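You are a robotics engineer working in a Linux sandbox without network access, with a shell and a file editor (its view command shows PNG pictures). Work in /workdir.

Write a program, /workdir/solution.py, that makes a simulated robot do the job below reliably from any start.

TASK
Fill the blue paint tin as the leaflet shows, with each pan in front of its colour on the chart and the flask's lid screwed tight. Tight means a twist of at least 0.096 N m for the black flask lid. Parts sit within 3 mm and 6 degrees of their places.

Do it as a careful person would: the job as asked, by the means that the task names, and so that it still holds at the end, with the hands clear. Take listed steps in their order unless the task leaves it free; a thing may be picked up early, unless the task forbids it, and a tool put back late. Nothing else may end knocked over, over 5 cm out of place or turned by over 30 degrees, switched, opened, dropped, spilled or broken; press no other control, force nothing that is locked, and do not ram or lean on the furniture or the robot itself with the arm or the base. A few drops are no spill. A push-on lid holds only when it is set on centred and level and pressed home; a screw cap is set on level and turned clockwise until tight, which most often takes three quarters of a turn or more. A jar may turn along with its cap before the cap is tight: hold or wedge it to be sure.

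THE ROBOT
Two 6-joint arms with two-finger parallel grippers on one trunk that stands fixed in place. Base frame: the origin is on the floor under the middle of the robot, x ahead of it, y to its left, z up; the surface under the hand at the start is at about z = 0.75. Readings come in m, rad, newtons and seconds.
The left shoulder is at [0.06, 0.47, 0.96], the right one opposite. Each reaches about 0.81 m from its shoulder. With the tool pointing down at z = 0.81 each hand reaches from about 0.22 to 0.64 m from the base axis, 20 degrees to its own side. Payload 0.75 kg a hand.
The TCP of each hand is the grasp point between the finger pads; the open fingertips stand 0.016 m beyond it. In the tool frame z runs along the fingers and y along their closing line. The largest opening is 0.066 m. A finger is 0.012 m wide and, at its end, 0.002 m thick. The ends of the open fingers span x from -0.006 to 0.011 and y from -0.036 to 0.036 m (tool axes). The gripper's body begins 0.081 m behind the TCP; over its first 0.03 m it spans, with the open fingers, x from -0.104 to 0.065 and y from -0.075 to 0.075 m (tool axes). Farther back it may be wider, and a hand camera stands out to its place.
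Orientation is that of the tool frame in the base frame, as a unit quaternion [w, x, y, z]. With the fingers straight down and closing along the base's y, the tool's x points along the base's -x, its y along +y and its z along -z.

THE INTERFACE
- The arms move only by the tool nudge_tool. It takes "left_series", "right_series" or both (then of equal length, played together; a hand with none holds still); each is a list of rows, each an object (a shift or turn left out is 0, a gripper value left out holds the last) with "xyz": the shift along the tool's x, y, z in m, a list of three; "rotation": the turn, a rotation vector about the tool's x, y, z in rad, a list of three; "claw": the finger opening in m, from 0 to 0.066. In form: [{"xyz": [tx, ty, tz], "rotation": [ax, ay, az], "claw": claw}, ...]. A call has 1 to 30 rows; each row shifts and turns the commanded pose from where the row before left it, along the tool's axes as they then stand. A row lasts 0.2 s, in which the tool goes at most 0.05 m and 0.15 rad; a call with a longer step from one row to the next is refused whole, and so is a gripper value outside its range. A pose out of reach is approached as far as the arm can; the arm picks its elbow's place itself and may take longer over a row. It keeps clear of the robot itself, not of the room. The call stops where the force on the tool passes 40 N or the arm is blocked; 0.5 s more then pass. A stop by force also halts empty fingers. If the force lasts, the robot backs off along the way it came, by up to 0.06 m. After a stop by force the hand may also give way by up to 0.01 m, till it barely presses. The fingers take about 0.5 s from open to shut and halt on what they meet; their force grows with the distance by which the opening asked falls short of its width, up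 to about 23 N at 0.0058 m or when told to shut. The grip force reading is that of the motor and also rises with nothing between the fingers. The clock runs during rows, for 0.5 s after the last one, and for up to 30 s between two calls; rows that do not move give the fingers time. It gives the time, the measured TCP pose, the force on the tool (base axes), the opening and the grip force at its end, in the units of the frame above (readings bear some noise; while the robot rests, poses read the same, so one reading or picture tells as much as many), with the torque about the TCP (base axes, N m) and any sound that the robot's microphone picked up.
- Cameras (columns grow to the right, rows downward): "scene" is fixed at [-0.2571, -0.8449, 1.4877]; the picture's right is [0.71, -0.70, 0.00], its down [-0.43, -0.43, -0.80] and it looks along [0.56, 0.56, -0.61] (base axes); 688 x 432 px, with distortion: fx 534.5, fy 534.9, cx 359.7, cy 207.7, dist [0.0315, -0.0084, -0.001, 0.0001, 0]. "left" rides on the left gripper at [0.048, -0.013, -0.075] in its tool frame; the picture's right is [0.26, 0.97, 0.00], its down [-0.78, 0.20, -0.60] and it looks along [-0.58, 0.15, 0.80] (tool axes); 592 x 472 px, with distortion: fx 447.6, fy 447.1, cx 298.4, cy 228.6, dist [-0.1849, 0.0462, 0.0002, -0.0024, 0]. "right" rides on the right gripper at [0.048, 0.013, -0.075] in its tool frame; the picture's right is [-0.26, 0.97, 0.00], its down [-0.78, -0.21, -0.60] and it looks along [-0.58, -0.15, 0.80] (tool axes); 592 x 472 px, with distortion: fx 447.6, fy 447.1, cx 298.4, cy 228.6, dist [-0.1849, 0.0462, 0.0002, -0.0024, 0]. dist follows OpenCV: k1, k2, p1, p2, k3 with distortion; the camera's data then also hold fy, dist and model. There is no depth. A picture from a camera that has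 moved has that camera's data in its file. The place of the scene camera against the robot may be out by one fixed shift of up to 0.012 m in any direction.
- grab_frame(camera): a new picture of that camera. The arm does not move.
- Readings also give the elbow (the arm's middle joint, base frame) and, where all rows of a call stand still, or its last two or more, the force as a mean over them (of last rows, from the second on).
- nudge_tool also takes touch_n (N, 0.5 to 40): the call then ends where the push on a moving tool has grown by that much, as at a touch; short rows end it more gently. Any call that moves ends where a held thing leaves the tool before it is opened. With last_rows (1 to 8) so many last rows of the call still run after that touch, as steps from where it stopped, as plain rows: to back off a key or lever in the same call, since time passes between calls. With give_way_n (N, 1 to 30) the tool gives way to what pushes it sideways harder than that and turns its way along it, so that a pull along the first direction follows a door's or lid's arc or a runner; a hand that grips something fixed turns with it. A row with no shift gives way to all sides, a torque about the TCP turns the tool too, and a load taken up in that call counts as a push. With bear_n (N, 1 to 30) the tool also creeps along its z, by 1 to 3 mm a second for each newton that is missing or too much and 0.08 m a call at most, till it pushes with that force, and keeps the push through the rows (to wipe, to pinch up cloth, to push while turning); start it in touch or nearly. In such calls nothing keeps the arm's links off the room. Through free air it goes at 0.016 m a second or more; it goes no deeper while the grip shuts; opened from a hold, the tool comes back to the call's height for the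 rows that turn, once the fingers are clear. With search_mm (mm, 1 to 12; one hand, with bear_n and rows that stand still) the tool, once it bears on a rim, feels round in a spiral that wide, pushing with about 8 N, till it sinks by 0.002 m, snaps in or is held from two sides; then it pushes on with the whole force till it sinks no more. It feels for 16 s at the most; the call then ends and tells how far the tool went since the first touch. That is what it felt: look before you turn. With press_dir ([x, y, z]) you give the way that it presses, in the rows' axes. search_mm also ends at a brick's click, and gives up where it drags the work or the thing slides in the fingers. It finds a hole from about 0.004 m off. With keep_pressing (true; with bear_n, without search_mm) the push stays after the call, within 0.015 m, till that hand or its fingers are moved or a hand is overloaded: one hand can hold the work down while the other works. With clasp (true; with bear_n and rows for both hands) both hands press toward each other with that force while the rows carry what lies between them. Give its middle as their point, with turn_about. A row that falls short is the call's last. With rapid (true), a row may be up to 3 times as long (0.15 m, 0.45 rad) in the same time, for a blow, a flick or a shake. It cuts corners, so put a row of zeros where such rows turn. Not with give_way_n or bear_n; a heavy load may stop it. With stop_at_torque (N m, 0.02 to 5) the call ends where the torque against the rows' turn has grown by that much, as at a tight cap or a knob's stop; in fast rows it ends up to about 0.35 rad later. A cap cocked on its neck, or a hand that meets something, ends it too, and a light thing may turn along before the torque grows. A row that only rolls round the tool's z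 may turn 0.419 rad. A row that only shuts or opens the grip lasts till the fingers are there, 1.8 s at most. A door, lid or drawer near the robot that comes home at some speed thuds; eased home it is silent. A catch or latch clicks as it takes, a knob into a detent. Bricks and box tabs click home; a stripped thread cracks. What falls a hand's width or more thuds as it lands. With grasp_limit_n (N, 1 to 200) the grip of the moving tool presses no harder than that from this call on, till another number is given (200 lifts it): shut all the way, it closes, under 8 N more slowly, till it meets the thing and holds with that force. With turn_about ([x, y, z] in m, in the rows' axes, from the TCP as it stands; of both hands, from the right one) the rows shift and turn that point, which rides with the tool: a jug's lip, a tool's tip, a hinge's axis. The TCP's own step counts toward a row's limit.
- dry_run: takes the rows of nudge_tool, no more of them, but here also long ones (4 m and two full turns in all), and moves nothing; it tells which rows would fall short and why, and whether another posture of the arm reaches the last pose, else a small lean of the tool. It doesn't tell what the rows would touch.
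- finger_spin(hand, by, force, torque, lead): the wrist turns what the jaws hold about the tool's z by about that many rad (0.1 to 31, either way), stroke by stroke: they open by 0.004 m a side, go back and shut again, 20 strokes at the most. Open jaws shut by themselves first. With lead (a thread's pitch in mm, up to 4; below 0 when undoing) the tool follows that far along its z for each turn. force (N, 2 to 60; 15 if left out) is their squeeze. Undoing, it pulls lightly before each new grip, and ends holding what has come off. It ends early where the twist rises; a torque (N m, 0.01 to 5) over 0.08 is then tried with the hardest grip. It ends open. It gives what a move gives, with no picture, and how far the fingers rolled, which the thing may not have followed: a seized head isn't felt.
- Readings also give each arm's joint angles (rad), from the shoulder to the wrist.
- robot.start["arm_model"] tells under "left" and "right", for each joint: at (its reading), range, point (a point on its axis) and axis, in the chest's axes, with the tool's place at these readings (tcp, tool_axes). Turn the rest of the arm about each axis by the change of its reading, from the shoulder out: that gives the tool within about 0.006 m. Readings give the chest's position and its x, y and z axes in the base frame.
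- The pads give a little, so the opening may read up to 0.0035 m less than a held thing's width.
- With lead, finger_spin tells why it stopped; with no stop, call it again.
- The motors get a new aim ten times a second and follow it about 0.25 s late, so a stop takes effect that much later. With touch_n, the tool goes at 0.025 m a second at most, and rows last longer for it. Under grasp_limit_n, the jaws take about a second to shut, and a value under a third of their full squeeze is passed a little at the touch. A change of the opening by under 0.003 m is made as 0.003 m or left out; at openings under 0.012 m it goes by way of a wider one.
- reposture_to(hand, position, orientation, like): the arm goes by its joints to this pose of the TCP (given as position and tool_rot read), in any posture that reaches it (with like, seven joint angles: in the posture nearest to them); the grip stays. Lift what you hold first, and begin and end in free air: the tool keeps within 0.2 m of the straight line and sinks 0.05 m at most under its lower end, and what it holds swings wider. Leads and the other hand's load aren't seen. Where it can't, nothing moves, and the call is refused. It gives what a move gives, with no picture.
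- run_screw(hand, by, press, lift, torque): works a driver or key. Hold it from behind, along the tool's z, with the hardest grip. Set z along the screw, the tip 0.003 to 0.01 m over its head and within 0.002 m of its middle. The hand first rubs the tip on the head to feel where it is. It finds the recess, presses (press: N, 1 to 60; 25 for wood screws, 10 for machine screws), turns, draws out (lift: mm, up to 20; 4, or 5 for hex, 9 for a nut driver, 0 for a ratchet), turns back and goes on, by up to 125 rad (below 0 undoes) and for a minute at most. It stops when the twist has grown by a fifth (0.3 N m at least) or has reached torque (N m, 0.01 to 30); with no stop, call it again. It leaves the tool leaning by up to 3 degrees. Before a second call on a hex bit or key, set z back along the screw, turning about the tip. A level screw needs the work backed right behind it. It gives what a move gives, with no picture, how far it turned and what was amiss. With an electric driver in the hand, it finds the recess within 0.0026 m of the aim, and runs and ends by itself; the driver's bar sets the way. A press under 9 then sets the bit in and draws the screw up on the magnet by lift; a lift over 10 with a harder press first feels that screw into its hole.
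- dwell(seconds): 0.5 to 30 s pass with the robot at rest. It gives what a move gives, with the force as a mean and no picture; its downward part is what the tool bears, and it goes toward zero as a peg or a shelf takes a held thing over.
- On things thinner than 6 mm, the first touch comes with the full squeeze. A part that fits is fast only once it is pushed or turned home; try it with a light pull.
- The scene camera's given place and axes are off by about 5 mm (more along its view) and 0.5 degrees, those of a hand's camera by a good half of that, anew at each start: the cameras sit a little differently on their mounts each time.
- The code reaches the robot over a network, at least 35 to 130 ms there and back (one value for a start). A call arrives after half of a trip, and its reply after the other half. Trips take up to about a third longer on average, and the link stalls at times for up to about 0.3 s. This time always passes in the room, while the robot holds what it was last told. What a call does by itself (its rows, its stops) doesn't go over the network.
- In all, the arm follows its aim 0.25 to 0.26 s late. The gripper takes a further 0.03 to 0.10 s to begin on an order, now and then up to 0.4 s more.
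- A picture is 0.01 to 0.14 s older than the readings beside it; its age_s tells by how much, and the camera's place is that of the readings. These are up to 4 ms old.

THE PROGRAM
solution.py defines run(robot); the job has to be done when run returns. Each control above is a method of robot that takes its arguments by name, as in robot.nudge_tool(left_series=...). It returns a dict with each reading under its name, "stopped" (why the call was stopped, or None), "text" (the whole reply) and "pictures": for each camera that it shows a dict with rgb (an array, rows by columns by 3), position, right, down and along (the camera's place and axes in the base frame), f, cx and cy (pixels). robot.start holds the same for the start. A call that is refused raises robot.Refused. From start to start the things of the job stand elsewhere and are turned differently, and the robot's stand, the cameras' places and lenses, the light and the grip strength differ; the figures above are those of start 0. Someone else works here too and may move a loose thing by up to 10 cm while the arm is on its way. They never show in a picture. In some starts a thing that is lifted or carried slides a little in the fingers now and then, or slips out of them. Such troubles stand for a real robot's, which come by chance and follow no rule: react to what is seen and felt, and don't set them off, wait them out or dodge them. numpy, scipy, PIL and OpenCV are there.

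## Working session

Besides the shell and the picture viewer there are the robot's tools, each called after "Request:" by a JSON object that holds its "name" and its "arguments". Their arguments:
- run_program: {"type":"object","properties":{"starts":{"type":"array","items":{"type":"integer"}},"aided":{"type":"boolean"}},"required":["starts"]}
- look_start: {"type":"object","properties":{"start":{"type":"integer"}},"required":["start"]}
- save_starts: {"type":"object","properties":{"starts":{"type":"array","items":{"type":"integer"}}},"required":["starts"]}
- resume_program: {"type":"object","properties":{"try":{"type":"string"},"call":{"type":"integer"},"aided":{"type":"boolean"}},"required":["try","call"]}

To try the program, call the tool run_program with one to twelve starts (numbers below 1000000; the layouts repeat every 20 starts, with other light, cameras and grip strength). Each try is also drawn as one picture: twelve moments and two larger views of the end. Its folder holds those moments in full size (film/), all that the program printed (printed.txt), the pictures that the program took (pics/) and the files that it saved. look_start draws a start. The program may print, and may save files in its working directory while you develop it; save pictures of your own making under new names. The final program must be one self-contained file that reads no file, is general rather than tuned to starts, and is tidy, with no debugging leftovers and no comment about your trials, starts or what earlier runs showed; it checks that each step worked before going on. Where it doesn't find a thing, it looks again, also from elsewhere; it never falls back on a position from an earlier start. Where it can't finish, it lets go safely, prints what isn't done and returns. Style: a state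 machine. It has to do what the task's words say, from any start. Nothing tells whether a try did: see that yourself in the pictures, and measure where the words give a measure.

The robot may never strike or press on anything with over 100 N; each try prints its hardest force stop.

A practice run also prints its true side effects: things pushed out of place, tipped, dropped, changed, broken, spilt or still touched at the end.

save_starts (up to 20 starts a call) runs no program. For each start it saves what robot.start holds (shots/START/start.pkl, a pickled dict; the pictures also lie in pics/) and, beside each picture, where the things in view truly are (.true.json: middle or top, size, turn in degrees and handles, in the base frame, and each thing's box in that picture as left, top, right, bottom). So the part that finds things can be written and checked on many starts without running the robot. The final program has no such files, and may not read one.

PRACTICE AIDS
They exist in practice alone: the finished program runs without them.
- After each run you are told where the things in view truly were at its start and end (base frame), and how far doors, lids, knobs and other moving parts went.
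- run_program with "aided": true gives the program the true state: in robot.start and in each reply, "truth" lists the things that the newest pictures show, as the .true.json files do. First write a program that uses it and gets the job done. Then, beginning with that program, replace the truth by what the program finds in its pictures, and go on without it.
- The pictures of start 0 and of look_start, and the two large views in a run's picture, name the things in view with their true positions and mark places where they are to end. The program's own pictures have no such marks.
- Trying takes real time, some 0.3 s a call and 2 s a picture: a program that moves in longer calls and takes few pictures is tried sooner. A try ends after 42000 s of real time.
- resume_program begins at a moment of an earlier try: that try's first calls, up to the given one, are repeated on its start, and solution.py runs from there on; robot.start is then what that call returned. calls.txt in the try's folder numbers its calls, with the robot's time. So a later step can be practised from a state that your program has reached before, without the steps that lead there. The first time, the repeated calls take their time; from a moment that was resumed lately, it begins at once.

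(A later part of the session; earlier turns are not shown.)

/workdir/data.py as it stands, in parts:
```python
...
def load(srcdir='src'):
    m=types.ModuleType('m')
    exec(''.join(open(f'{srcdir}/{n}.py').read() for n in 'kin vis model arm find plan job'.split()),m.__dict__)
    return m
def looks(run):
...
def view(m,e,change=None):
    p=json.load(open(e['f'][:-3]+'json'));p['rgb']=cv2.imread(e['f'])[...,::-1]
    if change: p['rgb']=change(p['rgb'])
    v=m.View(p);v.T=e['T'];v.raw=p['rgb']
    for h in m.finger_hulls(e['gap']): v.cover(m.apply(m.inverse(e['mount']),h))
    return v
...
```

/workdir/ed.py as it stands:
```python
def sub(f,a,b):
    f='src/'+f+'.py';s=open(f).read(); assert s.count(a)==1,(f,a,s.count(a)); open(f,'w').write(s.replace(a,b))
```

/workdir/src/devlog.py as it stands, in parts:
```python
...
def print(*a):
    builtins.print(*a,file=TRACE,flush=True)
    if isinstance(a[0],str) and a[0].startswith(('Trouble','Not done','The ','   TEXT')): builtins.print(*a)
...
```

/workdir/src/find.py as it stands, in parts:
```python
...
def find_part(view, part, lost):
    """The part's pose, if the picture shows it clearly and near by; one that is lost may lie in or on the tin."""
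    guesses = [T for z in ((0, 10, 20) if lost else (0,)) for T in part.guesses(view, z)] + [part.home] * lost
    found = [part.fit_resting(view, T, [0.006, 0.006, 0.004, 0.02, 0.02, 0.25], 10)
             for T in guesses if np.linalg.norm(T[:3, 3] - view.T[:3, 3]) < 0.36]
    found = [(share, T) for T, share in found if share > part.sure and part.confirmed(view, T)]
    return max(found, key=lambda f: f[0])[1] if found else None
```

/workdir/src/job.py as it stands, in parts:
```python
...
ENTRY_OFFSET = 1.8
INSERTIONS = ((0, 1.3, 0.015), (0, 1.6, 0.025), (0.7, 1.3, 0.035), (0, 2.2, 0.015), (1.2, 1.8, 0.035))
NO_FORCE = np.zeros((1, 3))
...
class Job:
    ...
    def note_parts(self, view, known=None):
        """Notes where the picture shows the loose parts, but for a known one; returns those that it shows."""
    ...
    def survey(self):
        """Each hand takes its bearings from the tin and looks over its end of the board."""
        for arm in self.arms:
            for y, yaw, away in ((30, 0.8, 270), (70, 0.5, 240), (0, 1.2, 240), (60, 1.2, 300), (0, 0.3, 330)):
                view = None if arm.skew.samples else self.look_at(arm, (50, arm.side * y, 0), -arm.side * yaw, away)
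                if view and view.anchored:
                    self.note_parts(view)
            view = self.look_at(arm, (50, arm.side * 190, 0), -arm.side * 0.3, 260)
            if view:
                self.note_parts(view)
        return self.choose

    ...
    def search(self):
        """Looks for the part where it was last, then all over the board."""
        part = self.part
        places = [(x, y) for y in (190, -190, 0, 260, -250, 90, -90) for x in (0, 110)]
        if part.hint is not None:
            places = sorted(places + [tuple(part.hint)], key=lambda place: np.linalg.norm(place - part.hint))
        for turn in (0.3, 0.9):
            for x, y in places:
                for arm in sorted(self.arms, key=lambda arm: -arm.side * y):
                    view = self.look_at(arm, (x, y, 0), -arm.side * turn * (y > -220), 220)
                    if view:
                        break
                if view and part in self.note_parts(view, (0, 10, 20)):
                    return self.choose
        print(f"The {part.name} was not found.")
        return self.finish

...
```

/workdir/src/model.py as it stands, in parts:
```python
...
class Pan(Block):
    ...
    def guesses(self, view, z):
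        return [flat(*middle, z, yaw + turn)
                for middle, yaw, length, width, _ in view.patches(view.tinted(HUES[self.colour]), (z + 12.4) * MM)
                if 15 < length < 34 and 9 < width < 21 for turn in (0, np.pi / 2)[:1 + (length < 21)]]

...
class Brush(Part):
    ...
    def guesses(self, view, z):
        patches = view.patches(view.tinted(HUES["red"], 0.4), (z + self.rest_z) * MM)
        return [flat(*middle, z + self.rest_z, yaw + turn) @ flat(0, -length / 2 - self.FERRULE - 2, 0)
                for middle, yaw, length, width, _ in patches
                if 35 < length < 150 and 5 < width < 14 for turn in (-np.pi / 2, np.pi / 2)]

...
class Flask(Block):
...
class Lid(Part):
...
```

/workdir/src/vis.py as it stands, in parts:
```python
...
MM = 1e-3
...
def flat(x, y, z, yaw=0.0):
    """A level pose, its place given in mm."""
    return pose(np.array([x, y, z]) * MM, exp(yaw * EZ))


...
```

```bash
cd /workdir && cat src/find.py && cat t37.py
```

```text
# Finding the tin, its chart and the loose parts

def chart_guesses(view):
    """Poses of the tin that put its chart on a row of evenly spaced colour patches, the likeliest first."""
    spots = [(middle, k) for k, colour in enumerate(HUES) if colour != "brown"
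             for middle, _, length, width, _ in view.patches(view.tinted(HUES[colour]), CHART_Z * MM)
             if 20 < length < 50 and 11 < width < 30]
    if len(spots) < 3:
        return []
    middles, kinds = np.array([s[0] for s in spots]), np.array([s[1] for s in spots])
    eye, guesses = view.T[:3, 3] / MM, []
    for i, j in zip(*np.nonzero(abs(np.linalg.norm(middles[:, None] - middles, axis=2) - WELL_PITCH - 1) < 7)):
        pitch = middles[j] - middles[i]
        for _ in range(2):
            place = np.round((middles - middles[i]) @ pitch / (pitch @ pitch))
            row = (np.linalg.norm(middles - middles[i] - np.outer(place, pitch), axis=1) < 5) & (abs(place) < 8)
            pitch = np.polyfit(place[row], middles[row], 1)[0] if row.sum() > 2 else pitch
        for first in range(int(-place[row].min()), int(8 - place[row].max()) if row.sum() > 2 else 0):
            k = (first + place[row]).astype(int)
            yaw = np.arctan2(pitch[0], -pitch[1])
            middle = eye + (np.r_[middles[row].mean(0), CHART_Z] - eye) * WELL_PITCH / np.linalg.norm(pitch)
            T = flat(*middle, yaw) @ flat(-CHART_X, -WELL_YS[k].mean(), -CHART_Z)
            if all(np.linalg.norm(unstep(inverse(T) @ other)) > 0.012 for _, other in guesses):
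                guesses.append((row.sum() + np.sum(kinds[row] == k) + np.cos(yaw), T))
    return [T for _, T in sorted(guesses, key=lambda g: -g[0])]


def find_tin(view):
    """The tin's fit in the picture, with no earlier knowledge of its place.

    Nearly all of the outline has to match, since much of it also does when it is shifted by one well.
    """
    for T in chart_guesses(view)[:6]:
        C = inverse(view.T) @ T
        for _ in range(3):
            fit = align(view, C, tin_model, [0.02] * 3 + [0.07] * 3, (16, 12, 8, 6, 4, 3, 2))
            C = fit.C
            if fit.share > 0.9 and fit.count > 150:
                return fit
            if fit.share < 0.3:
                break
    return None


def follow_tin(arm, view):
    """The tin's fit near where the arm expects it."""
    B = lever(-arm.pose()[:3, 3])
    doubt = arm.skew.covariance(arm.q) * 4 + np.diag([0.7 * MM] * 3 + [0.004] * 3) ** 2
    blur = 450 * np.sqrt(np.trace(doubt[:3, :3]) / 0.15 ** 2 + np.trace(doubt[3:, 3:])) / 2
    fit = align(view, inverse(view.T), tin_model, B @ doubt @ B.T, search=int(min(blur + 8, 50)) * (blur > 7))
    return fit if fit.share > 0.55 and fit.count >= 30 else None


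def read_chart(view):
    """The colours of the chart, in the order of the wells; None unless each is seen just once."""
    uv = view.project(np.array([[(CHART_X + dx, y, CHART_Z) for dx in range(-8, 9, 2)] for y in WELL_YS]) * MM)
    if view.clear(uv).sum(1).min() < 3:
        return None
    rgb = np.array([[np.median(sample(view.rgb, row[view.clear(row)]), 0) for row in uv]], np.float32)
    hue, _, value = cv2.cvtColor(rgb, cv2.COLOR_RGB2HSV)[0].T
    miss = np.abs(wrap(hue[:, None] - [np.mean(hues) for hues in HUES.values()], 360))
    too_light = np.outer(value / value.max(), [40 * (colour == "brown") for colour in HUES])
    wells, colours = linear_sum_assignment(miss + too_light)
    return [list(HUES)[k] for k in colours] if miss[wells, colours].max() < 16 else None


def find_part(view, part, lost):
    """The part's pose, if the picture shows it clearly and near by; one that is lost may lie in or on the tin."""
    guesses = [T for z in ((0, 10, 20) if lost else (0,)) for T in part.guesses(view, z)] + [part.home] * lost
    found = [part.fit_resting(view, T, [0.006, 0.006, 0.004, 0.02, 0.02, 0.25], 10)
             for T in guesses if np.linalg.norm(T[:3, 3] - view.T[:3, 3]) < 0.36]
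    found = [(share, T) for T, share in found if share > part.sure and part.confirmed(view, T)]
    return max(found, key=lambda f: f[0])[1] if found else None
from data import *
from collections import Counter
import time
src,mode=sys.argv[1],sys.argv[2]
m=load(src);MM=1e-3;new='bak' not in src
def changer(run,hand,level,cast):
    im=cv2.imread(f'{run}/pics/000_{hand}.png')[...,::-1].astype(np.float32)
    hi,lo=im.max(2),im.min(2);pl=(hi-lo<0.3*hi)&(hi>=np.percentile(hi,60));w=np.percentile(im[pl],80,axis=0)
    g=level/w*np.array([cast**.5,1,cast**-.5])
    def f(rgb):
        x=rgb*g/255
        return (255*np.where(x<0.85,x,0.85+0.15*np.tanh((x-0.85)/0.15))).round().astype(np.uint8)
    return f
runs=sorted(glob.glob('runs/042*')+glob.glob('runs/054*'))
if mode!='plain': runs=[r for r in runs if '042' in r]
C=Counter();bad=[];t0=time.time()
for run in runs:
    L=looks(run)
    for name in ('flask','flask lid'):
        part=m.Lid() if 'lid' in name else m.Flask('flask',m.flat(0,m.BAY_Y,m.BAY_FLOOR))
        picks=[e for e in L if e['part']==name and e['state']=='PICK' and e['fits'] and e['fits'][0][2] is not None]
        T0=T_of(m,picks[0]['fits'][0][2]) if picks else m.flat(115,-245 if 'lid' in name else -175,0)
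        last=picks[0]['n'] if picks else 999
        for e in L:
            ch=None if mode=='plain' else changer(run,e['h'],*eval(mode)) if e['state'] in('SURVEY','SEARCH','INSPECT') or e['part']==name else None
            if e['n']<=last and (e['state'] in('SURVEY','SEARCH') or e['n']==last):
                v=view(m,e,ch)
                if v.clear(v.project(m.apply(T0,part.hull()))).mean()>0.8 and np.linalg.norm(v.T[:3,3]-T0[:3,3])<0.35:
                    T=m.find_part(v,part,False if new else (0,))
                    r='none' if T is None else 'ok' if np.linalg.norm(T[:2,3]-T0[:2,3])<0.007 else 'WRONG'
                    C[name,'find',r]+=1
                    if r!='ok': bad.append((run[14:],e['n'],name,r))
                elif e['state']!='PICK' and mode=='plain':
                    T=m.find_part(v,part,True if new else (0,10,20))
                    if T is not None and np.linalg.norm(T[:2,3]-T0[:2,3])>0.01: bad.append((run[14:],e['n'],name,'FALSE',(T[:3,3]/MM).round().tolist()))
            fs=[f for f in e['fits'] if f[0]==name and f[2] is not None]
            if fs:
                v=view(m,e,ch);T1=T_of(m,fs[0][2])
                T,s=part.fit(v,m.shifted(T1,np.array([.5,-.7,.3])*MM),[.002,.002,.001,.008,.008,.01],16)
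                r='none' if T is None else 'ok' if np.linalg.norm(T[:3,3]-T1[:3,3])<0.001 else 'off'
                if r=='ok' and e['state']=='PICK' and not part.confirmed(v,T): r='unconfirmed'
                C[name,'fit',r]+=1
                if r!='ok': bad.append((run[14:],e['n'],name,e['state'],r,round(s,2),None if T is None else round(float(np.linalg.norm(T[:3,3]-T1[:3,3])/MM),1)))
print(src,mode,sorted(C.items()),round(time.time()-t0));print('   ',bad[:25])
```

```bash
cd /workdir && cat src/model.py
```

```text
# Shapes, in mm. The tin's axes: x toward its open lid, the origin on the board under its middle

HUES = {"yellow": (38, 60), "orange": (12, 36), "red": (-16, 9), "purple": (258, 305),
        "blue": (214, 245), "teal": (165, 196), "green": (80, 135), "brown": (8, 36)}
WELL_X, WELL_YS, WELL_PITCH = 15.0, 100.0 - 22.6 * np.arange(8), 22.6
WELL_TOP, WELL_FLOOR = 21.5, 17.0
BAY_Y, BAY_TOP, BAY_FLOOR = -92.8, 16.5, 4.5
CLIP_X, CLIP_YS, CLIP_TOP, CLIP_SEAT = -25.0, (-15.1, 74.8), 25.4, 20.0
CHART_X, CHART_Z, RIM_TOP = 104.0, 4.8, 24.55
TIN_BOX = block(CHART_X / 2, 0, 0, RIM_TOP, CHART_X / 2 + 51, 117)
BOARD_BOX = block(53, 0, -6, 0, 113, 310)


def tin_edges():
    rows = [frame(WELL_X, WELL_YS.mean(), WELL_TOP, 18.25, 91.85, 1, LIGHT, spacing=4),
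            frame(0, BAY_Y, BAY_TOP, 18.35, 18.35, -1, LIGHT, spacing=3),
            frame(0, BAY_Y, BAY_TOP, 21.2, 21.2, 1, LIGHT, spacing=3),
            frame(0, 0, RIM_TOP, 49.0, 115.0, 1, WARM, spacing=5, trim=8),
            frame(CHART_X, 0, RIM_TOP, 49.0, 115.0, 1, WARM, spacing=5, trim=8)]
    for y in WELL_YS:
        rows.append(frame(WELL_X, y, WELL_TOP, 15.4, 9.9, -1, LIGHT, spacing=3.5, trim=1.5))
        for s in (-1, 1):
            rows.append(edge((CHART_X - 10, y + s * 8.75, CHART_Z), (CHART_X + 10, y + s * 8.75, CHART_Z),
                             -s * EY, CHROMA, spacing=3))
            rows.append(edge((CHART_X + s * 16.6, y - 1.8, CHART_Z), (CHART_X + s * 16.6, y + 1.8, CHART_Z),
                             -s * EX, CHROMA))
    for y in CLIP_YS:
        rows += [frame(CLIP_X + s * 6.7, y, CLIP_TOP, 1.5, 3.75, 1, LIGHT, spacing=1.8) for s in (-1, 1)]
    return np.vstack(rows)


def tin_blocks():
    blocks = [block(WELL_X, WELL_YS.mean(), 0, WELL_TOP - 0.1, 18.2, 91.8)]
    for s in (-1, 1):
        for x in (0, CHART_X):
            blocks += [block(x + s * 50, 0, 0, RIM_TOP - 0.1, 0.9, 115), block(x, s * 116, 0, RIM_TOP - 0.1, 49, 0.9)]
        blocks += [block(s * 19.8, BAY_Y, 0, BAY_TOP - 0.1, 1.3, 21.1),
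                   block(0, BAY_Y + s * 19.8, 0, BAY_TOP - 0.1, 21.1, 1.3)]
        blocks += [block(CLIP_X + s * 6.7, y, 0, CLIP_TOP - 0.1, 1.4, 3.7) for y in CLIP_YS]
    return blocks


TIN_EDGES, TIN_BLOCKS = tin_edges(), tin_blocks()


def tin_model(eye):
    return TIN_EDGES[~hidden(TIN_EDGES[:, :3], eye, TIN_BLOCKS)]


def finger_edges(gap):
    """The outline of both fingertips, in the axes of the point between them."""
    rows = []
    for s in (-1, 1):
        front, rear = np.array([4.97, s * (gap / 2 - 0.13), 0]), np.array([-4.97, s * (gap / 2 - 0.13), 0])
        outer = front + s * 1.62 * EY
        rows += [edge(outer, outer + 23 * np.array([0.207, s * 0.415, -1]), EX + s * EY, LIGHT, spacing=1.6, trim=2),
                 edge(front, rear, -s * EY, LIGHT, spacing=1.1),
                 edge(rear, rear + 28 * np.array([-0.337, s * 0.088, -1]), -s * EY, LIGHT, spacing=2, trim=2)]
    return np.vstack(rows)


def finger_points(gap, side, backs):
    return np.array([(x, side * (gap / 2 + y), -back) for back in backs
                     for x in (5 + 0.21 * back, 0, -5 - 0.34 * back) for y in (0.07 * back, 1.7 + 0.43 * back)]) * MM


def finger_hulls(gap):
    hulls = []
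    for s in (-1, 1):
        base = [(x, s * (gap / 2 + y), z) for x, z in ((-20, -75), (15, -54), (22, -60), (23, -66)) for y in (6, 60)]
        hulls += [finger_points(gap, s, (0, 72)), np.array(base) * MM]
    return hulls


TILTS = np.radians([0, 5, 10, 15, 20, 25])
HAND_POINTS = np.vstack([corners(block(-23.5, 0, -126, -96, 84.5, 75)), corners(block(0, 0, -240, -126, 40, 40))])


class Part:
    """A loose part of the job: its shape, how it is recognised, where it lies and where it belongs.

    share is how much of its outline has to match where it is expected, sure how much where it is sought.
    slides holds the spread of its shift and turn in the fingers: as gripped, and after it has slid.
    glared names the channel in which glare may wipe out or reverse its edges.
    """

    slides, glared = ((0.001, 0.008), (0.004, 0.15)), None

    def __init__(self, name, home):
        self.name, self.home = name, home
        self.pose, self.hint, self.done = None, None, False
        self.troubles, self.failed = 0, []

    def hull(self):
        return corners(self.box)

    def hold(self, yaw, tilt):
        """The fingertips' pose on the part."""
        return pose(EZ * (self.grip_z + 3 * np.sin(tilt)) * MM, facing(yaw, tilt))

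    def holds(self, side, final):
        """The ways for this side's hand to hold it, each with its cost; more are allowed short of its home."""
        yaws, tilts = ((-side, side), TILTS) if final else ((-side, 0), np.r_[TILTS, -TILTS[2:4]])
        return [((tilt / 0.2) ** 2 + 5 * (yaw == side), self.hold(yaw * np.pi / 2, tilt))
                for yaw in yaws for tilt in tilts]

    def width(self, hold):
        return np.abs(hold[:3, 1]) @ (self.box[1] - self.box[0]) / MM

    def confirmed(self, view, T):
        return True

    def fit(self, view, T, spread, search):
        """The pose near T at which the part's outline lies on the picture's edges, and the share matched."""
        def unhidden(eye):
            edges = self.edges(eye)
            edges = edges[~hidden(apply(T, edges[:, :3]), view.T[:3, 3], TIN_BLOCKS)]
            edges[glare & (edges[:, 9] == self.glared), 9] = LIGHT_OR_DARK
            return edges

        best = (None, 0.0)
        for rank, glare in [(rank, False) for rank in range(3)] + [(0, True)] * (self.glared is not None):
            if best[1] < 0.9:
                fit = align(view, inverse(view.T) @ T, unhidden, spread, (8, 5, 3, 2, 2), search, rank)
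                share = fit.share - 0.12 * glare
                if share > max(self.share, best[1]) and fit.count >= 25:
                    best = (view.T @ fit.C, share)
        return best

    def fit_either(self, view, T, *ways):
        """The fit under the first spread and search, unless the second, looser ones match clearly better."""
        close, loose = (self.fit(view, T, *way) for way in ways)
        return loose if loose[1] > close[1] + 0.08 else close

    def fit_resting(self, view, T, spread, search):
        return self.fit(view, T, spread, search)

    def seated(self, T):
        off = difference(T, self.home)
        return np.abs(off[:3]).max() < 2.2 * MM and np.linalg.norm(off[3:]) < 0.07

    def nearest_turn(self, T, to):
        return min((T @ flat(0, 0, 0, turn) for turn in self.turns), key=lambda U: abs(wrap(heading(U) - heading(to))))


class Block(Part):
    """A part with square sides that goes into a close-fitting recess, one corner first.

    rim is the height of the recess's edge, entered how far below that its foot lies once it is in.
    """

    def leaning(self, side, offset, depth):
        """Its pose with the low corner so many mm inside the recess's corner and below its rim."""
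        corner = self.box[1] * [-1, side, 0]
        about_y, about_x = 2.3 * MM / (2 * self.box[1, :2] - 2 * MM)
        place = corner + np.array([offset, -side * offset, self.rim - depth]) * MM - EZ * self.home[2, 3]
        return self.home @ pose(place, exp(-about_y * EY) @ exp(-side * about_x * EX)) @ pose(-corner)


class Pan(Block):
    box = block(0, 0, 0, 13, 15, 9.5)
    turns, grip_z, rest_z, rim, entered = (0, np.pi), 7.0, 0.0, WELL_TOP, 0.6
    share, sure = 0.75, 0.9
    PAINT = frame(0, 0, 12.3, 13.8, 8.3, 1, VIVID, spacing=1.2)
    BORDER = frame(0, 0, 12.1, 14.0, 8.5, -1, PALE, spacing=1.2)

    def __init__(self, colour, y):
        super().__init__(colour + " pan", flat(WELL_X, y, WELL_FLOOR))
        self.colour = colour

    def edges(self, eye):
        return self.PAINT

    def fit(self, view, T, spread, search):
        """The paint is told by its colour; from close by the white border gives a truer outline."""
        T, share = super().fit(view, T, spread, search)
        if T is not None and np.linalg.norm(T[:3, 3] - view.T[:3, 3]) < 0.19:
            T = view.T @ align(view, inverse(view.T) @ T, lambda eye: self.BORDER, spread, (3, 2)).C
        return T, share

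    def fit_resting(self, view, T, spread, search):
        """One that has fallen may lie askew."""
        return self.fit_either(view, T, (spread, search), (np.r_[spread[:2], 0.006, 0.3, 0.3, spread[5]], search))

    def guesses(self, view, z):
        return [flat(*middle, z, yaw + turn)
                for middle, yaw, length, width, _ in view.patches(view.tinted(HUES[self.colour]), (z + 12.4) * MM)
                if 15 < length < 34 and 9 < width < 21 for turn in (0, np.pi / 2)[:1 + (length < 21)]]

    def shade(self, view, T):
        """The paint's brightness against that of the pan's white rim."""
        inward = self.PAINT[:, None, 6:9] * MM
        rim = view.project(apply(T, self.PAINT[:, None, :3] - inward * np.array([0.3, 0.7, 1.1])[:, None]))
        paint = view.project(apply(T, self.PAINT[:, None, :3] + inward * 2.5))
        seen = view.clear(rim).all(1) & view.clear(paint).all(1)
        value = view.hsv[..., 2]
        return np.median(sample(value, paint)[seen, 0] / sample(value, rim)[seen].max(1)) if seen.any() else 0.8

    def confirmed(self, view, T):
        uv = view.project(apply(T, self.PAINT[:, :3] + self.PAINT[:, 6:9] * 3 * MM))
        behind = view.on_plane(uv, CHART_Z * MM).mean(0) / MM
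        if np.hypot(behind[0] - CHART_X, behind[1] - self.home[1, 3] / MM) < 9:
            return False
        uv = uv[view.clear(uv)]
        if not len(uv) or sample(view.tinted(HUES[self.colour], 0.15).astype(np.float32), uv).mean() < 0.6:
            return False
        return self.colour not in ("orange", "brown") or (self.shade(view, T) > 0.88) == (self.colour == "orange")


class Brush(Part):
    box = block(0, 0, -4.5, 4.5, 4.5, 75)
    turns, grip_z, rest_z = (0,), -4.5, 14.6
    share, sure = 0.7, 0.75
    slides = ((0.0003, 0.008), (0.0005, 0.15))
    FERRULE = -48.6

    def holds(self, side, final):
        """The camera has to face the ferrule. The handle is round, so the hand may lean to either side."""
        return [((tilt / 0.2) ** 2 + (roll / 0.15) ** 2, pose(0 * EZ, exp(roll * EY)) @ self.hold(-np.pi / 2, tilt))
                for roll in (0, 0.15, 0.3, -0.25) for tilt in TILTS]

    def width(self, hold):
        return 2 * self.box[1, 0] / MM

    def fit_resting(self, view, T, spread, search):
        """Its width gives its height only roughly: it lies on the board, on its rests or in the clips."""
        T, _ = self.fit(view, T, np.r_[spread[:2], 0.006, spread[3:]], search)
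        if T is None:
            return None, 0.0
        z = min((self.box[1, 2], self.rest_z * MM, self.home[2, 3]), key=lambda z: abs(z - T[2, 3]))
        T = raised(level(T), (z - T[2, 3]) / MM)
        return self.fit(view, T, [0.004, 0.004, 0.0002, 0.004, 0.004, 0.05], search)

    def seated(self, T):
        off = difference(T, self.home)
        return np.abs(off[:3]).max() < 1.8 * MM and abs(off[5]) < 0.025

    def edges(self, eye):
        side = np.cross(EY, eye) / np.linalg.norm(np.cross(EY, eye))
        rows = [edge(s * 4.2 * side - 40 * EY, s * 4.2 * side + 40 * EY, -s * side, WARM, 2) for s in (-1, 1)]
        for angle in np.linspace(-0.8, 0.8, 12):
            out = np.cross(side, EY) * np.cos(angle) + side * np.sin(angle)
            rows.append([np.r_[(out * 3.9 + self.FERRULE * EY) * MM, np.cross(EY, out), EY, WARM]])
        return np.vstack(rows)

    def guesses(self, view, z):
        patches = view.patches(view.tinted(HUES["red"], 0.4), (z + self.rest_z) * MM)
        return [flat(*middle, z + self.rest_z, yaw + turn) @ flat(0, -length / 2 - self.FERRULE - 2, 0)
                for middle, yaw, length, width, _ in patches
                if 35 < length < 150 and 5 < width < 14 for turn in (-np.pi / 2, np.pi / 2)]

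    def confirmed(self, view, T):
        """The handle has to end in the grey ferrule, and that in the bristles."""
        uv = view.project(apply(T, np.outer([-42, -55.5, -66], EY * MM)))
        handle, ferrule, bristles = sample(view.channels[VIVID], uv)
        return view.clear(uv).all() and min(handle, bristles) > max(ferrule + 0.08, 0.25)


class Flask(Block):
    box = block(0, 0, 0, 24.5, 18, 18)
    turns, grip_z, rest_z, rim, entered = np.arange(4) * np.pi / 2, 15.5, 0.0, BAY_TOP, 1.3
    share, sure, glared = 0.6, 0.7, COOL
    MOUTH, NECK = ring(7.48, 36, -1, LIGHT), block(0, 0, 24, 36, 9, 9)

    def hull(self):
        return np.vstack([corners(self.box), ring(10, 36, 1, LIGHT, 8)[:, :3]])

    def edges(self, eye):
        body = box_outline(eye, 18, 24.3, 1.2, COOL)
        return np.vstack([body[~hidden(body[:, :3], eye, [self.NECK])], self.MOUTH])

    def guesses(self, view, z):
        """It is bluer than the board, and in bright light its top is paler."""
        spots = view.spots(view.channels[COOL], np.arange(-0.22, 0.46, 0.04), (z + 16) * MM, (30, 75), (22, 55))
        spots += view.spots(view.channels[PALE], (0.75, 0.85, 0.95), (z + 24) * MM, (30, 48), (28, 42))
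        return [flat(*middle, z, yaw + turn) for middle, yaw in spots for turn in (0, -0.5, 0.5)]

    def confirmed(self, view, T):
        """Its mouth has to be in the picture, on a pale top."""
        uv = view.project(apply(T, ring(14, 24, 1, LIGHT)[:, :3]))
        return matched(view, T, self.MOUTH) > 0.6 and np.median(sample(view.hsv[..., 1], uv[view.clear(uv)])) < 0.27


class Lid(Part):
    box = block(0, 0, 0, 14, 14, 14)
    turns, grip_z, rest_z = np.arange(24) * np.pi / 12, 5.0, 0.0
    share, sure, glared = 0.7, 0.75, LIGHT

    def __init__(self):
        super().__init__("flask lid", flat(0, BAY_Y, BAY_FLOOR + 26.5))
        self.twists, self.tight = [], False

    def on_neck(self, T):
        off = difference(T, self.home) / MM
        return np.hypot(*off[:2]) < 4 and -5 < off[2] < 7.5

    def on_thread(self, T):
        off = difference(T, self.home) / MM
        return np.hypot(*off[:2]) < 2 and off[2] < 6 and T[2, 2] > np.cos(0.06)

    def seated(self, T):
        return self.tight and super().seated(T @ flat(0, 0, 0, -heading(T)))

    def rises(self, count):
        """By how much the last readings of the twist exceed that of the freely running thread."""
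        return np.array(self.twists[-count:]) - np.median(self.twists[:24]) if len(self.twists) > count else np.zeros(1)

    def edges(self, eye):
        top, foot = ring(13.75, 13.6, -1, LIGHT, 56), ring(13.5, 0, -1, LIGHT, 56)
        near = np.sum((eye - top[:, :3]) * top[:, 6:9], 1) > 0
        return np.vstack([top[~near], foot[near]])

    def guesses(self, view, z):
        spots = view.spots(-view.hsv[..., 2], -np.arange(0.16, 0.7, 0.05), (z + 8) * MM, (22, 50), (18, 40))
        return [flat(*middle, z) for middle, _ in spots]

    def confirmed(self, view, T):
        uv = view.project(apply(T, ring(9, 14.1, 1, LIGHT, 12)[:, :3]))
        _, saturation, value = np.median(sample(view.hsv, uv), 0)
        eye = apply(inverse(T), view.T[:3, 3])
        return value < 0.65 and saturation * value < 0.1 and matched(view, T, self.edges(eye)) > 0.5
```

```bash
cd /workdir && cat src/vis.py; cat data.py; ps aux | grep python | head
```

```text
# Poses, pictures, and the fitting of outlines to them

MM = 1e-3
LIGHT, CHROMA, WARM, COOL, VIVID, PALE, LIGHT_OR_DARK = range(7)


def pose(p, R=np.eye(3)):
    T = np.eye(4)
    T[:3, :3], T[:3, 3] = R, p
    return T


def flat(x, y, z, yaw=0.0):
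    """A level pose, its place given in mm."""
    return pose(np.array([x, y, z]) * MM, exp(yaw * EZ))


def inverse(T):
    return pose(-T[:3, :3].T @ T[:3, 3], T[:3, :3].T)


def apply(T, X):
    return np.asarray(X) @ T[:3, :3].T + T[:3, 3]


def step(d):
    return pose(d[:3], exp(d[3:]))


def unstep(T):
    return np.r_[T[:3, 3], log(T[:3, :3])]


def difference(A, B):
    """Shift and turn, in the outer axes, that take B to A."""
    return np.r_[A[:3, 3] - B[:3, 3], log(A[:3, :3] @ B[:3, :3].T)]


def shifted(T, d):
    return pose(T[:3, 3] + d[:3], exp(d[3:]) @ T[:3, :3] if len(d) > 3 else T[:3, :3])


def heading(T):
    return np.arctan2(T[1, 0], T[0, 0])


def level(T):
    return pose(T[:3, 3], exp(heading(T) * EZ))


def raised(T, mm):
    return shifted(T, EZ * mm * MM)


def turned(T, point, yaw):
    """The pose turned about the upright through the point."""
    return pose(point, exp(yaw * EZ)) @ pose(-point) @ T


def cross_matrix(v):
    return np.cross(np.eye(3), v)


def lever(p):
    """Takes a small shift and turn about the origin to the same motion about the point p."""
    return np.block([[np.eye(3), -cross_matrix(p)], [np.zeros((3, 3)), np.eye(3)]])


def sample(image, uv):
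    uv = np.asarray(uv, np.float32)
    rows = uv.reshape(len(uv), -1, 2)
    out = cv2.remap(image, rows[..., 0], rows[..., 1], cv2.INTER_LINEAR, borderMode=cv2.BORDER_REPLICATE)
    return out.reshape(uv.shape[:-1] + image.shape[2:])


class View:
    """One picture, with the camera's pose T and the channels in which edges are sought."""

    def __init__(self, picture):
        self.focal = np.array([picture["f"], picture.get("fy", picture["f"])], float)
        self.centre = np.array([picture["cx"], picture["cy"]], float)
        self.dist = np.array(picture.get("dist", np.zeros(5)), float)
        u, _, v = np.linalg.svd(np.stack([picture["right"], picture["down"], picture["along"]], 1))
        self.T = pose(picture["position"], u @ v)
        rgb = cv2.GaussianBlur(np.asarray(picture["rgb"], np.float32), (0, 0), 0.7)
        high, low = rgb.max(2), rgb.min(2)
        plain = (high - low < 0.3 * high) & (high >= np.percentile(high, 60))
        white = np.percentile(rgb[plain] if plain.sum() > 500 else rgb.reshape(-1, 3), 80, axis=0)
        self.rgb = (rgb / np.maximum(white, 1)).astype(np.float32)
        self.hsv = cv2.cvtColor(self.rgb, cv2.COLOR_RGB2HSV)
        high, low = self.rgb.max(2), self.rgb.min(2)
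        self.size = np.array(high.shape[::-1])
        light, red, blue = self.rgb.mean(2), self.rgb[..., 0], self.rgb[..., 2]
        cool = cv2.GaussianBlur(np.clip(4 * (blue - red) / (blue + red + 0.05), -0.3, 0.5), (0, 0), 1.0)
        self.channels = [light, high - low, red - blue, cool, (high - low) / (high + 0.05), low, light]
        self.masked = np.zeros(high.shape, bool)

    def pixel(self, Y):
        """Pixels of points given in the camera's axes."""
        z = np.maximum(Y[..., 2], 1e-3)
        x, y = np.clip(Y[..., 0] / z, -1.3, 1.3), np.clip(Y[..., 1] / z, -1.3, 1.3)
        k1, k2, p1, p2, k3 = self.dist
        r2 = x * x + y * y
        g = 1 + r2 * (k1 + r2 * (k2 + r2 * k3))
        bent = [x * g + 2 * p1 * x * y + p2 * (r2 + 2 * x * x), y * g + p1 * (r2 + 2 * y * y) + 2 * p2 * x * y]
        return np.stack(bent, -1) * self.focal + self.centre

    def project(self, X):
        return self.pixel(apply(inverse(self.T), X))

    def on_plane(self, uv, z):
        """Where the rays through these pixels meet the level plane at z."""
        K = np.array([[self.focal[0], 0, self.centre[0]], [0, self.focal[1], self.centre[1]], [0, 0, 1]])
        plain = cv2.undistortPointsIter(np.asarray(uv, float).reshape(-1, 1, 2), K, self.dist, None, None,
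                                        (cv2.TERM_CRITERIA_COUNT, 15, 0)).reshape(-1, 2)
        rays = np.c_[plain, np.ones(len(plain))] @ self.T[:3, :3].T
        return self.T[:3, 3] + rays * ((z - self.T[2, 3]) / np.minimum(rays[:, 2], -1e-3))[:, None]

    def inside(self, uv, margin=3):
        return np.all((uv >= margin) & (uv <= self.size - 1 - margin), -1)

    def clear(self, uv):
        i = np.clip(np.round(uv).astype(int), 0, self.size - 1)
        return self.inside(uv) & ~self.masked[i[..., 1], i[..., 0]]

    def tinted(self, hues, vivid=0.22):
        hue, saturation, value = np.moveaxis(self.hsv, 2, 0)
        return ((hue - hues[0]) % 360 < hues[1] - hues[0]) & (saturation > vivid) & (value > 0.12) & ~self.masked

    def cover(self, Y, grow=2):
        """Leaves out the pixels behind the hull of these points (camera's axes)."""
        mask = np.zeros(self.masked.shape, np.uint8)
        hull = cv2.convexHull(np.round(self.pixel(Y)).astype(np.int32))
        cv2.fillConvexPoly(mask, hull, 1)
        cv2.polylines(mask, [hull], True, 1, 2 * grow)
        self.masked = self.masked | (mask > 0)

    def patches(self, mask, z):
        """Middle, heading, length, width and filled share of each patch, laid on the level plane at z."""
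        mask = cv2.morphologyEx(mask.astype(np.uint8), cv2.MORPH_OPEN, np.ones((3, 3), np.uint8))
        found = []
        for contour in cv2.findContours(mask, cv2.RETR_LIST, cv2.CHAIN_APPROX_NONE)[0]:
            if len(contour) < 20:
                continue
            points = (self.on_plane(contour[:, 0], z)[:, :2] / MM).astype(np.float32)
            middle, (a, b), angle = cv2.minAreaRect(points)
            found.append((np.array(middle), np.radians(angle + 90 * (b > a)), max(a, b), min(a, b),
                          cv2.contourArea(points) / max(a * b, 1e-6)))
        return found

    def spots(self, image, levels, z, lengths, widths):
        """Middle and heading of the compact patches of this size that stand out at any of the levels."""
        soft = cv2.GaussianBlur(image, (0, 0), 1.5)
        plain = (self.hsv[..., 1] < 0.45) & ~self.masked
        found = []
        for least in levels:
            found += [(-fill, tuple(middle), yaw) for middle, yaw, length, width, fill
                      in self.patches((soft > least) & plain, z)
                      if lengths[0] < length < lengths[1] and widths[0] < width < widths[1] and fill > 0.55]
        kept = []
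        for _, middle, yaw in sorted(found):
            if all(np.linalg.norm(np.subtract(middle, other)) > 5 for other, _ in kept):
                kept.append((middle, yaw))
        return kept[:10]


def edge(a, b, high, channel, spacing=2.5, trim=1.0):
    """Rows [point, tangent, side on which the channel is higher, channel] along an edge given in mm."""
    a, b = np.array(a, float), np.array(b, float)
    length = np.linalg.norm(b - a)
    t = (b - a) / length
    s = np.linspace(trim, length - trim, max(2, int(length / spacing)))
    return np.array([np.r_[(a + t * d) * MM, t, high, channel] for d in s])


def frame(x, y, z, hx, hy, inward, channel, **options):
    """The four edges of a level rectangle; inward is 1 if the channel is higher inside it."""
    rows = []
    for s in (-1, 1):
        rows.append(edge((x + s * hx, y - hy, z), (x + s * hx, y + hy, z), -s * inward * EX, channel, **options))
        rows.append(edge((x - hx, y + s * hy, z), (x + hx, y + s * hy, z), -s * inward * EY, channel, **options))
    return np.vstack(rows)


def ring(radius, z, inward, channel, count=40):
    a = np.arange(count) * 2 * np.pi / count
    out = np.c_[np.cos(a), np.sin(a), 0 * a]
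    return np.c_[(out * radius + z * EZ) * MM, np.cross(EZ, out), -inward * out, np.full(count, channel)]


def box_outline(eye, half, top, radius, channel):
    """The silhouette of an upright square box with rounded edges; the channel is higher inside it."""
    core, rows = half - radius, []
    for k in range(4):
        out, along = core * exp(k * np.pi / 2 * EZ)[:, :2].T
        seen, next_seen = (eye @ side > core ** 2 * MM for side in (out, along))
        low, high = out + radius * EZ, out + (top - radius) * EZ
        middle = low if seen else high
        for a, b in [(middle - along, middle + along), (low + along, high + along)][:1 + (seen != next_seen)]:
            n = np.cross(b - a, eye / MM - a)
            n *= np.sign(n @ (a - top / 2 * EZ)) / np.linalg.norm(n)
            rows.append(edge(a + radius * n, b + radius * n, -n, channel, 2))
    return np.vstack(rows)


def block(x, y, z0, z1, hx, hy):
    return np.array([[x - hx, y - hy, z0], [x + hx, y + hy, z1]]) * MM


def corners(box):
    return np.array([[box[i, 0], box[j, 1], box[k, 2]] for i in (0, 1) for j in (0, 1) for k in (0, 1)])


def distance(X, box):
    """The least distance from the points to the box."""
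    return np.linalg.norm(np.maximum(np.maximum(box[0] - X, X - box[1]), 0), axis=1).min()


def hidden(X, eye, blocks):
    """Which points lie behind one of the blocks, seen from the eye."""
    d = eye - X
    d = d / np.linalg.norm(d, axis=1)[:, None] + 1e-12
    t = (np.asarray(blocks)[None] - (X + d * 0.4 * MM)[:, None, None]) / d[:, None, None]
    near, far = t.min(2).max(2), t.max(2).min(2)
    return np.any(far > np.maximum(near, 0), 1)


def outline(view, C, edges):
    """Pixels and picture normals (toward the higher side) of edges, C taking them to camera axes."""
    uv = view.pixel(apply(C, edges[:, :3]))
    t = view.pixel(apply(C, edges[:, :3] + edges[:, 3:6] * MM)) - uv
    side = view.pixel(apply(C, edges[:, :3] + edges[:, 6:9] * MM)) - uv
    n = np.c_[-t[:, 1], t[:, 0]] / (np.linalg.norm(t, axis=1)[:, None] + 1e-9)
    return uv, n * np.sign(np.sum(n * side, 1))[:, None]


def seek(view, uv, n, channel, reach):
    """Distance along each normal to the best rising edge, and that edge's strength."""
    s = np.arange(-reach - 2, reach + 3)
    t = np.c_[-n[:, 1], n[:, 0]]
    grid = uv[:, None, None] + s[None, :, None, None] * n[:, None, None] \
        + np.array([-2, 0, 2])[None, None, :, None] * t[:, None, None]
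    profile = np.zeros(grid.shape[:2])
    for c in np.unique(channel):
        profile[channel == c] = sample(view.channels[int(c)], grid[channel == c]).mean(2)
    rise = profile[:, 2:] - profile[:, :-2]
    rise = np.where(channel[:, None] == LIGHT_OR_DARK, np.abs(rise), rise)
    mid = rise[:, 1:-1]
    peak = view.clear(grid[:, 2:-2, 1]) & (mid >= rise[:, :-2]) & (mid >= rise[:, 2:]) & (mid > 0)
    worth = np.where(peak, np.sqrt(np.clip(mid, 0, 0.25)) * np.exp(-0.6 * (s[2:-2] / reach) ** 2), 0)
    k = worth.argmax(1)
    i = np.arange(len(k))
    a, b, c = rise[i, k], rise[i, k + 1], rise[i, k + 2]
    offset = s[2:-2][k] + 0.5 * (a - c) / np.minimum(a - 2 * b + c, -1e-9)
    return np.where(peak[i, k], offset, 0), np.where(peak[i, k], b, 0)


def matched(view, T, edges):
    """The share of these edges, of a thing at T, that the picture shows."""
    offset, strength = seek(view, *outline(view, inverse(view.T) @ T, edges), edges[:, 9], 2)
    return np.mean((np.abs(offset) < 1.2) & (strength > 0.018))


def best_shift(view, uv, n, channel, reach, rank):
    """The shift of the whole outline, in pixels, that puts most of it on edges; with a rank, a next best one."""
    s = np.arange(-reach, reach + 1, 2)
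    shifts = np.stack(np.meshgrid(s, s), -1).reshape(-1, 2)
    score = np.zeros(len(shifts))
    for c in np.unique(channel):
        soft = cv2.GaussianBlur(view.channels[int(c)], (0, 0), 2.0)
        at = np.round(uv[channel == c]).astype(int)[:, None] + shifts[None]
        i = np.clip(at, 0, view.size - 1)
        slope = sum(cv2.Sobel(soft, cv2.CV_32F, 1 - k, k)[i[..., 1], i[..., 0]] * n[channel == c, k, None]
                    for k in (0, 1))
        score += (np.tanh((np.abs(slope) if c == LIGHT_OR_DARK else slope) / 0.12) * view.clear(at)).sum(0)
    score *= np.exp(-0.1 * np.sum(shifts ** 2, 1) / reach ** 2)
    for _ in range(rank):
        score[np.linalg.norm(shifts - shifts[score.argmax()], axis=1) < 9] = -np.inf
    return shifts[score.argmax()]


Fit = namedtuple("Fit", "C covariance share count")
NUDGES = [step(d * 1e-5) for d in np.eye(6)]


def align(view, C, model, spread, reaches=(10, 6, 4, 3, 2), search=0, rank=0):
    """Fits the pose C (model to camera) of a model to the picture's edges.

    model gives the edges seen from an eye. spread is the covariance of the first guess in the
    model's axes, or its six deviations. share is the part of the outline in view that was matched.
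    """
    prior = C
    weight = np.linalg.inv(spread if np.ndim(spread) == 2 else np.diag(np.square(spread)))
    for reach in ((0,) if search else ()) + tuple(reaches):
        edges = model(inverse(C)[:3, 3])
        edges = edges[view.clear(view.pixel(apply(C, edges[:, :3])))]
        if len(edges) < 8:
            return Fit(prior, np.linalg.inv(weight), 0.0, 0)
        uv, n = outline(view, C, edges)
        if reach:
            offset, strength = seek(view, uv, n, edges[:, 9], reach)
        else:
            offset, strength = n @ best_shift(view, uv, n, edges[:, 9], search, rank), np.ones(len(uv))
        goal = np.sum(uv * n, 1) + offset
        trust = np.clip((strength - 0.012) / 0.06, 0, 1)
        for _ in range(3):
            now, *nudged = (np.sum(view.pixel(apply(T, edges[:, :3])) * n, 1) for T in [C] + [C @ N for N in NUDGES])
            J = (np.array(nudged) - now).T / 1e-5
            r = goal - now
            scale = max(0.5, 0.25 * reach, np.median(np.abs(r[trust >= trust.mean()]))) if reach else 20
            w = trust / (1 + (r / scale) ** 2) ** 2 / min(scale, 2) ** 2 / 2
            H = J.T @ (J * w[:, None]) + weight
            C = C @ step(np.linalg.solve(H, J.T @ (w * r) - weight @ unstep(inverse(prior) @ C)))
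    count = int(np.sum((np.abs(r) < np.where(edges[:, 9] == COOL, 2.2, 1.2)) & (trust > 0.1)))
    return Fit(C, np.linalg.inv(H), count / len(edges), count)
import pickle, glob, json, re, cv2, numpy as np, types, sys
def load(srcdir='src'):
    m=types.ModuleType('m')
    exec(''.join(open(f'{srcdir}/{n}.py').read() for n in 'kin vis model arm find plan job'.split()),m.__dict__)
    return m
def looks(run):
    L=[e for e in pickle.load(open(run+'/log.pkl','rb')) if 'T' in e]
    P=[f for f in sorted(glob.glob(run+'/pics/*.png')) if '/000_' not in f]
    assert len(L)==len(P),(run,len(L),len(P))
    state=None;k=-1
    for e,f in zip(L,P): e['f']=f;e['fits']=[];e['seen']=[]
    for l in open(run+'/trace.txt'):
        if l[0].isupper() and not l.startswith(('Trouble','The','Not')): state=l.split()[0]
        if l.startswith('   look'): k=int(l.split()[1])-1;L[k]['state']=state;L[k]['n']=k+1
        m=re.match(r'\s+fit (.*?) ([\d.]+) (None|\[.*\])',l)
        if m: L[k]['fits'].append((m[1],float(m[2]),None if m[3]=='None' else np.array(m[3][1:-1].split(),float)))
        if l.startswith('     seen'): L[k]['seen']=eval(l[10:])
    return L
def view(m,e,change=None):
    p=json.load(open(e['f'][:-3]+'json'));p['rgb']=cv2.imread(e['f'])[...,::-1]
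    if change: p['rgb']=change(p['rgb'])
    v=m.View(p);v.T=e['T'];v.raw=p['rgb']
    for h in m.finger_hulls(e['gap']): v.cover(m.apply(m.inverse(e['mount']),h))
    return v
def T_of(m,x): return m.pose(x[:3]*1e-3,m.exp(np.radians(x[3:])))
def grid(tiles,n,out):
    while len(tiles)%n: tiles.append(np.zeros_like(tiles[0]))
    cv2.imwrite(out,np.vstack([np.hstack(tiles[i:i+n]) for i in range(0,len(tiles),n)]))
def tile(m,v,part,T,label='',img=None,size=300):
    im=np.ascontiguousarray((v.raw if img is None else img)[...,::-1])
    E=part.edges(m.apply(m.inverse(T),v.T[:3,3]))
    E=E[~m.hidden(m.apply(T,E[:,:3]),v.T[:3,3],m.TIN_BLOCKS)]
    uv,n=m.outline(v,m.inverse(v.T)@T,E)
    off,st=m.seek(v,uv,n,E[:,9],3)
    c=(uv.max(0)+uv.min(0))/2;r=(uv.max(0)-uv.min(0)).max()*0.68;s=size/2/r
    M=np.array([[s,0,size/2-s*c[0]],[0,s,size/2-s*c[1]]])
    t=cv2.warpAffine(im,M,(size,size),flags=cv2.INTER_CUBIC)
    for p,o,g,cl in zip(uv,off,st,v.clear(uv)):
        if cl: cv2.circle(t,tuple(np.round(M@np.r_[p,1]).astype(int).tolist()),1,(0,255,0) if abs(o)<2 and g>0.018 else (0,0,255),-1)
    cv2.putText(t,label,(3,14),0,0.45,(0,255,255),1)
    return t
agent     6544  0.0  0.0   4320  2692 ?        S    08:00   0:00 grep python
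```

```bash
cd /workdir && python3 - <<'E'
from ed import sub
sub('src/job.py','self.note_parts(view, (0, 10, 20))','self.note_parts(view)')
sub('src/job.py','''INSERTIONS = (''','''# For each try: mm more from the walls at the dip, mm of slide beyond them, rad of rocking
INSERTIONS = (''')
E
awk 'length>120{print FILENAME": "FNR}' src/{kin,vis,model,arm,find,plan,job}.py
cat > t38.py <<'E'
from data import *
import time
for src in ('src_bak54','src'):
    m=load(src);MM=1e-3;new='bak' not in src
    for run in sorted(glob.glob('runs/054*'))[:12:3]:
        L=looks(run)
        out=[]
        for e in [e for e in L if e['state'] in('SURVEY',)]+[e for e in L if e['state']=='PICK'][::8]:
            v=view(m,e)
            part=m.Flask('flask',m.flat(0,m.BAY_Y,m.BAY_FLOOR))
            t=time.process_time();g=part.guesses(v,0);t1=time.process_time()
            T=m.find_part(v,part,False if new else (0,));t2=time.process_time()
            lid=m.Lid()
            T2=m.find_part(v,lid,False if new else (0,));t3=time.process_time()
            out.append((len(g),round(t2-t1,1),round(t3-t2,1)))
        print(src,run,out,flush=True)
E
timeout 500 python3 t38.py
```

```text
src_bak54 runs/054_start133 [(3, 0.5, 0.3), (3, 0.4, 0.0), (21, 2.7, 0.7), (0, 0.0, 0.0), (0, 0.0, 0.2), (0, 0.0, 0.0)]
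src_bak54 runs/054_start224 [(6, 1.0, 0.3), (15, 1.9, 0.2), (24, 1.7, 0.4), (6, 1.0, 0.5), (6, 0.9, 0.0), (3, 0.0, 0.0), (3, 0.5, 0.1)]
src_bak54 runs/054_start254 [(3, 0.5, 0.3), (9, 0.9, 0.1), (21, 2.3, 0.5), (3, 0.5, 0.5), (6, 1.0, 0.4), (0, 0.0, 0.0), (0, 0.0, 0.0)]
src_bak54 runs/054_start293 [(3, 0.6, 0.4), (6, 0.9, 0.2), (18, 2.6, 0.7), (0, 0.0, 0.2), (3, 0.6, 0.3), (0, 0.0, 0.1)]
src runs/054_start133 [(6, 1.5, 0.4), (9, 2.1, 0.0), (27, 4.9, 1.1), (0, 0.0, 0.0), (6, 1.5, 0.3), (9, 2.1, 0.0)]
src runs/054_start224 [(9, 2.3, 0.5), (33, 5.1, 0.3), (33, 3.3, 0.5), (9, 2.1, 0.7), (12, 2.8, 0.0), (9, 0.1, 0.0), (6, 1.1, 0.1)]
src runs/054_start254 [(15, 2.2, 0.2), (30, 3.6, 0.1), (24, 2.7, 0.6), (15, 2.8, 0.5), (9, 1.8, 0.5), (0, 0.1, 0.0), (6, 1.2, 0.0)]
src runs/054_start293 [(9, 1.6, 0.4), (21, 3.8, 0.2), (21, 3.3, 0.7), (3, 0.7, 0.2), (9, 2.2, 0.3), (3, 0.8, 0.2)]Traceback (most recent call last):
  File "<stdin>", line 2, in <module>
  File "/workdir/ed.py", line 2, in sub
    f='src/'+f+'.py';s=open(f).read(); assert s.count(a)==1,(f,a,s.count(a)); open(f,'w').write(s.replace(a,b))
                       ~~~~^^^
FileNotFoundError: [Errno 2] No such file or directory: 'src/src/job.py.py'
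```

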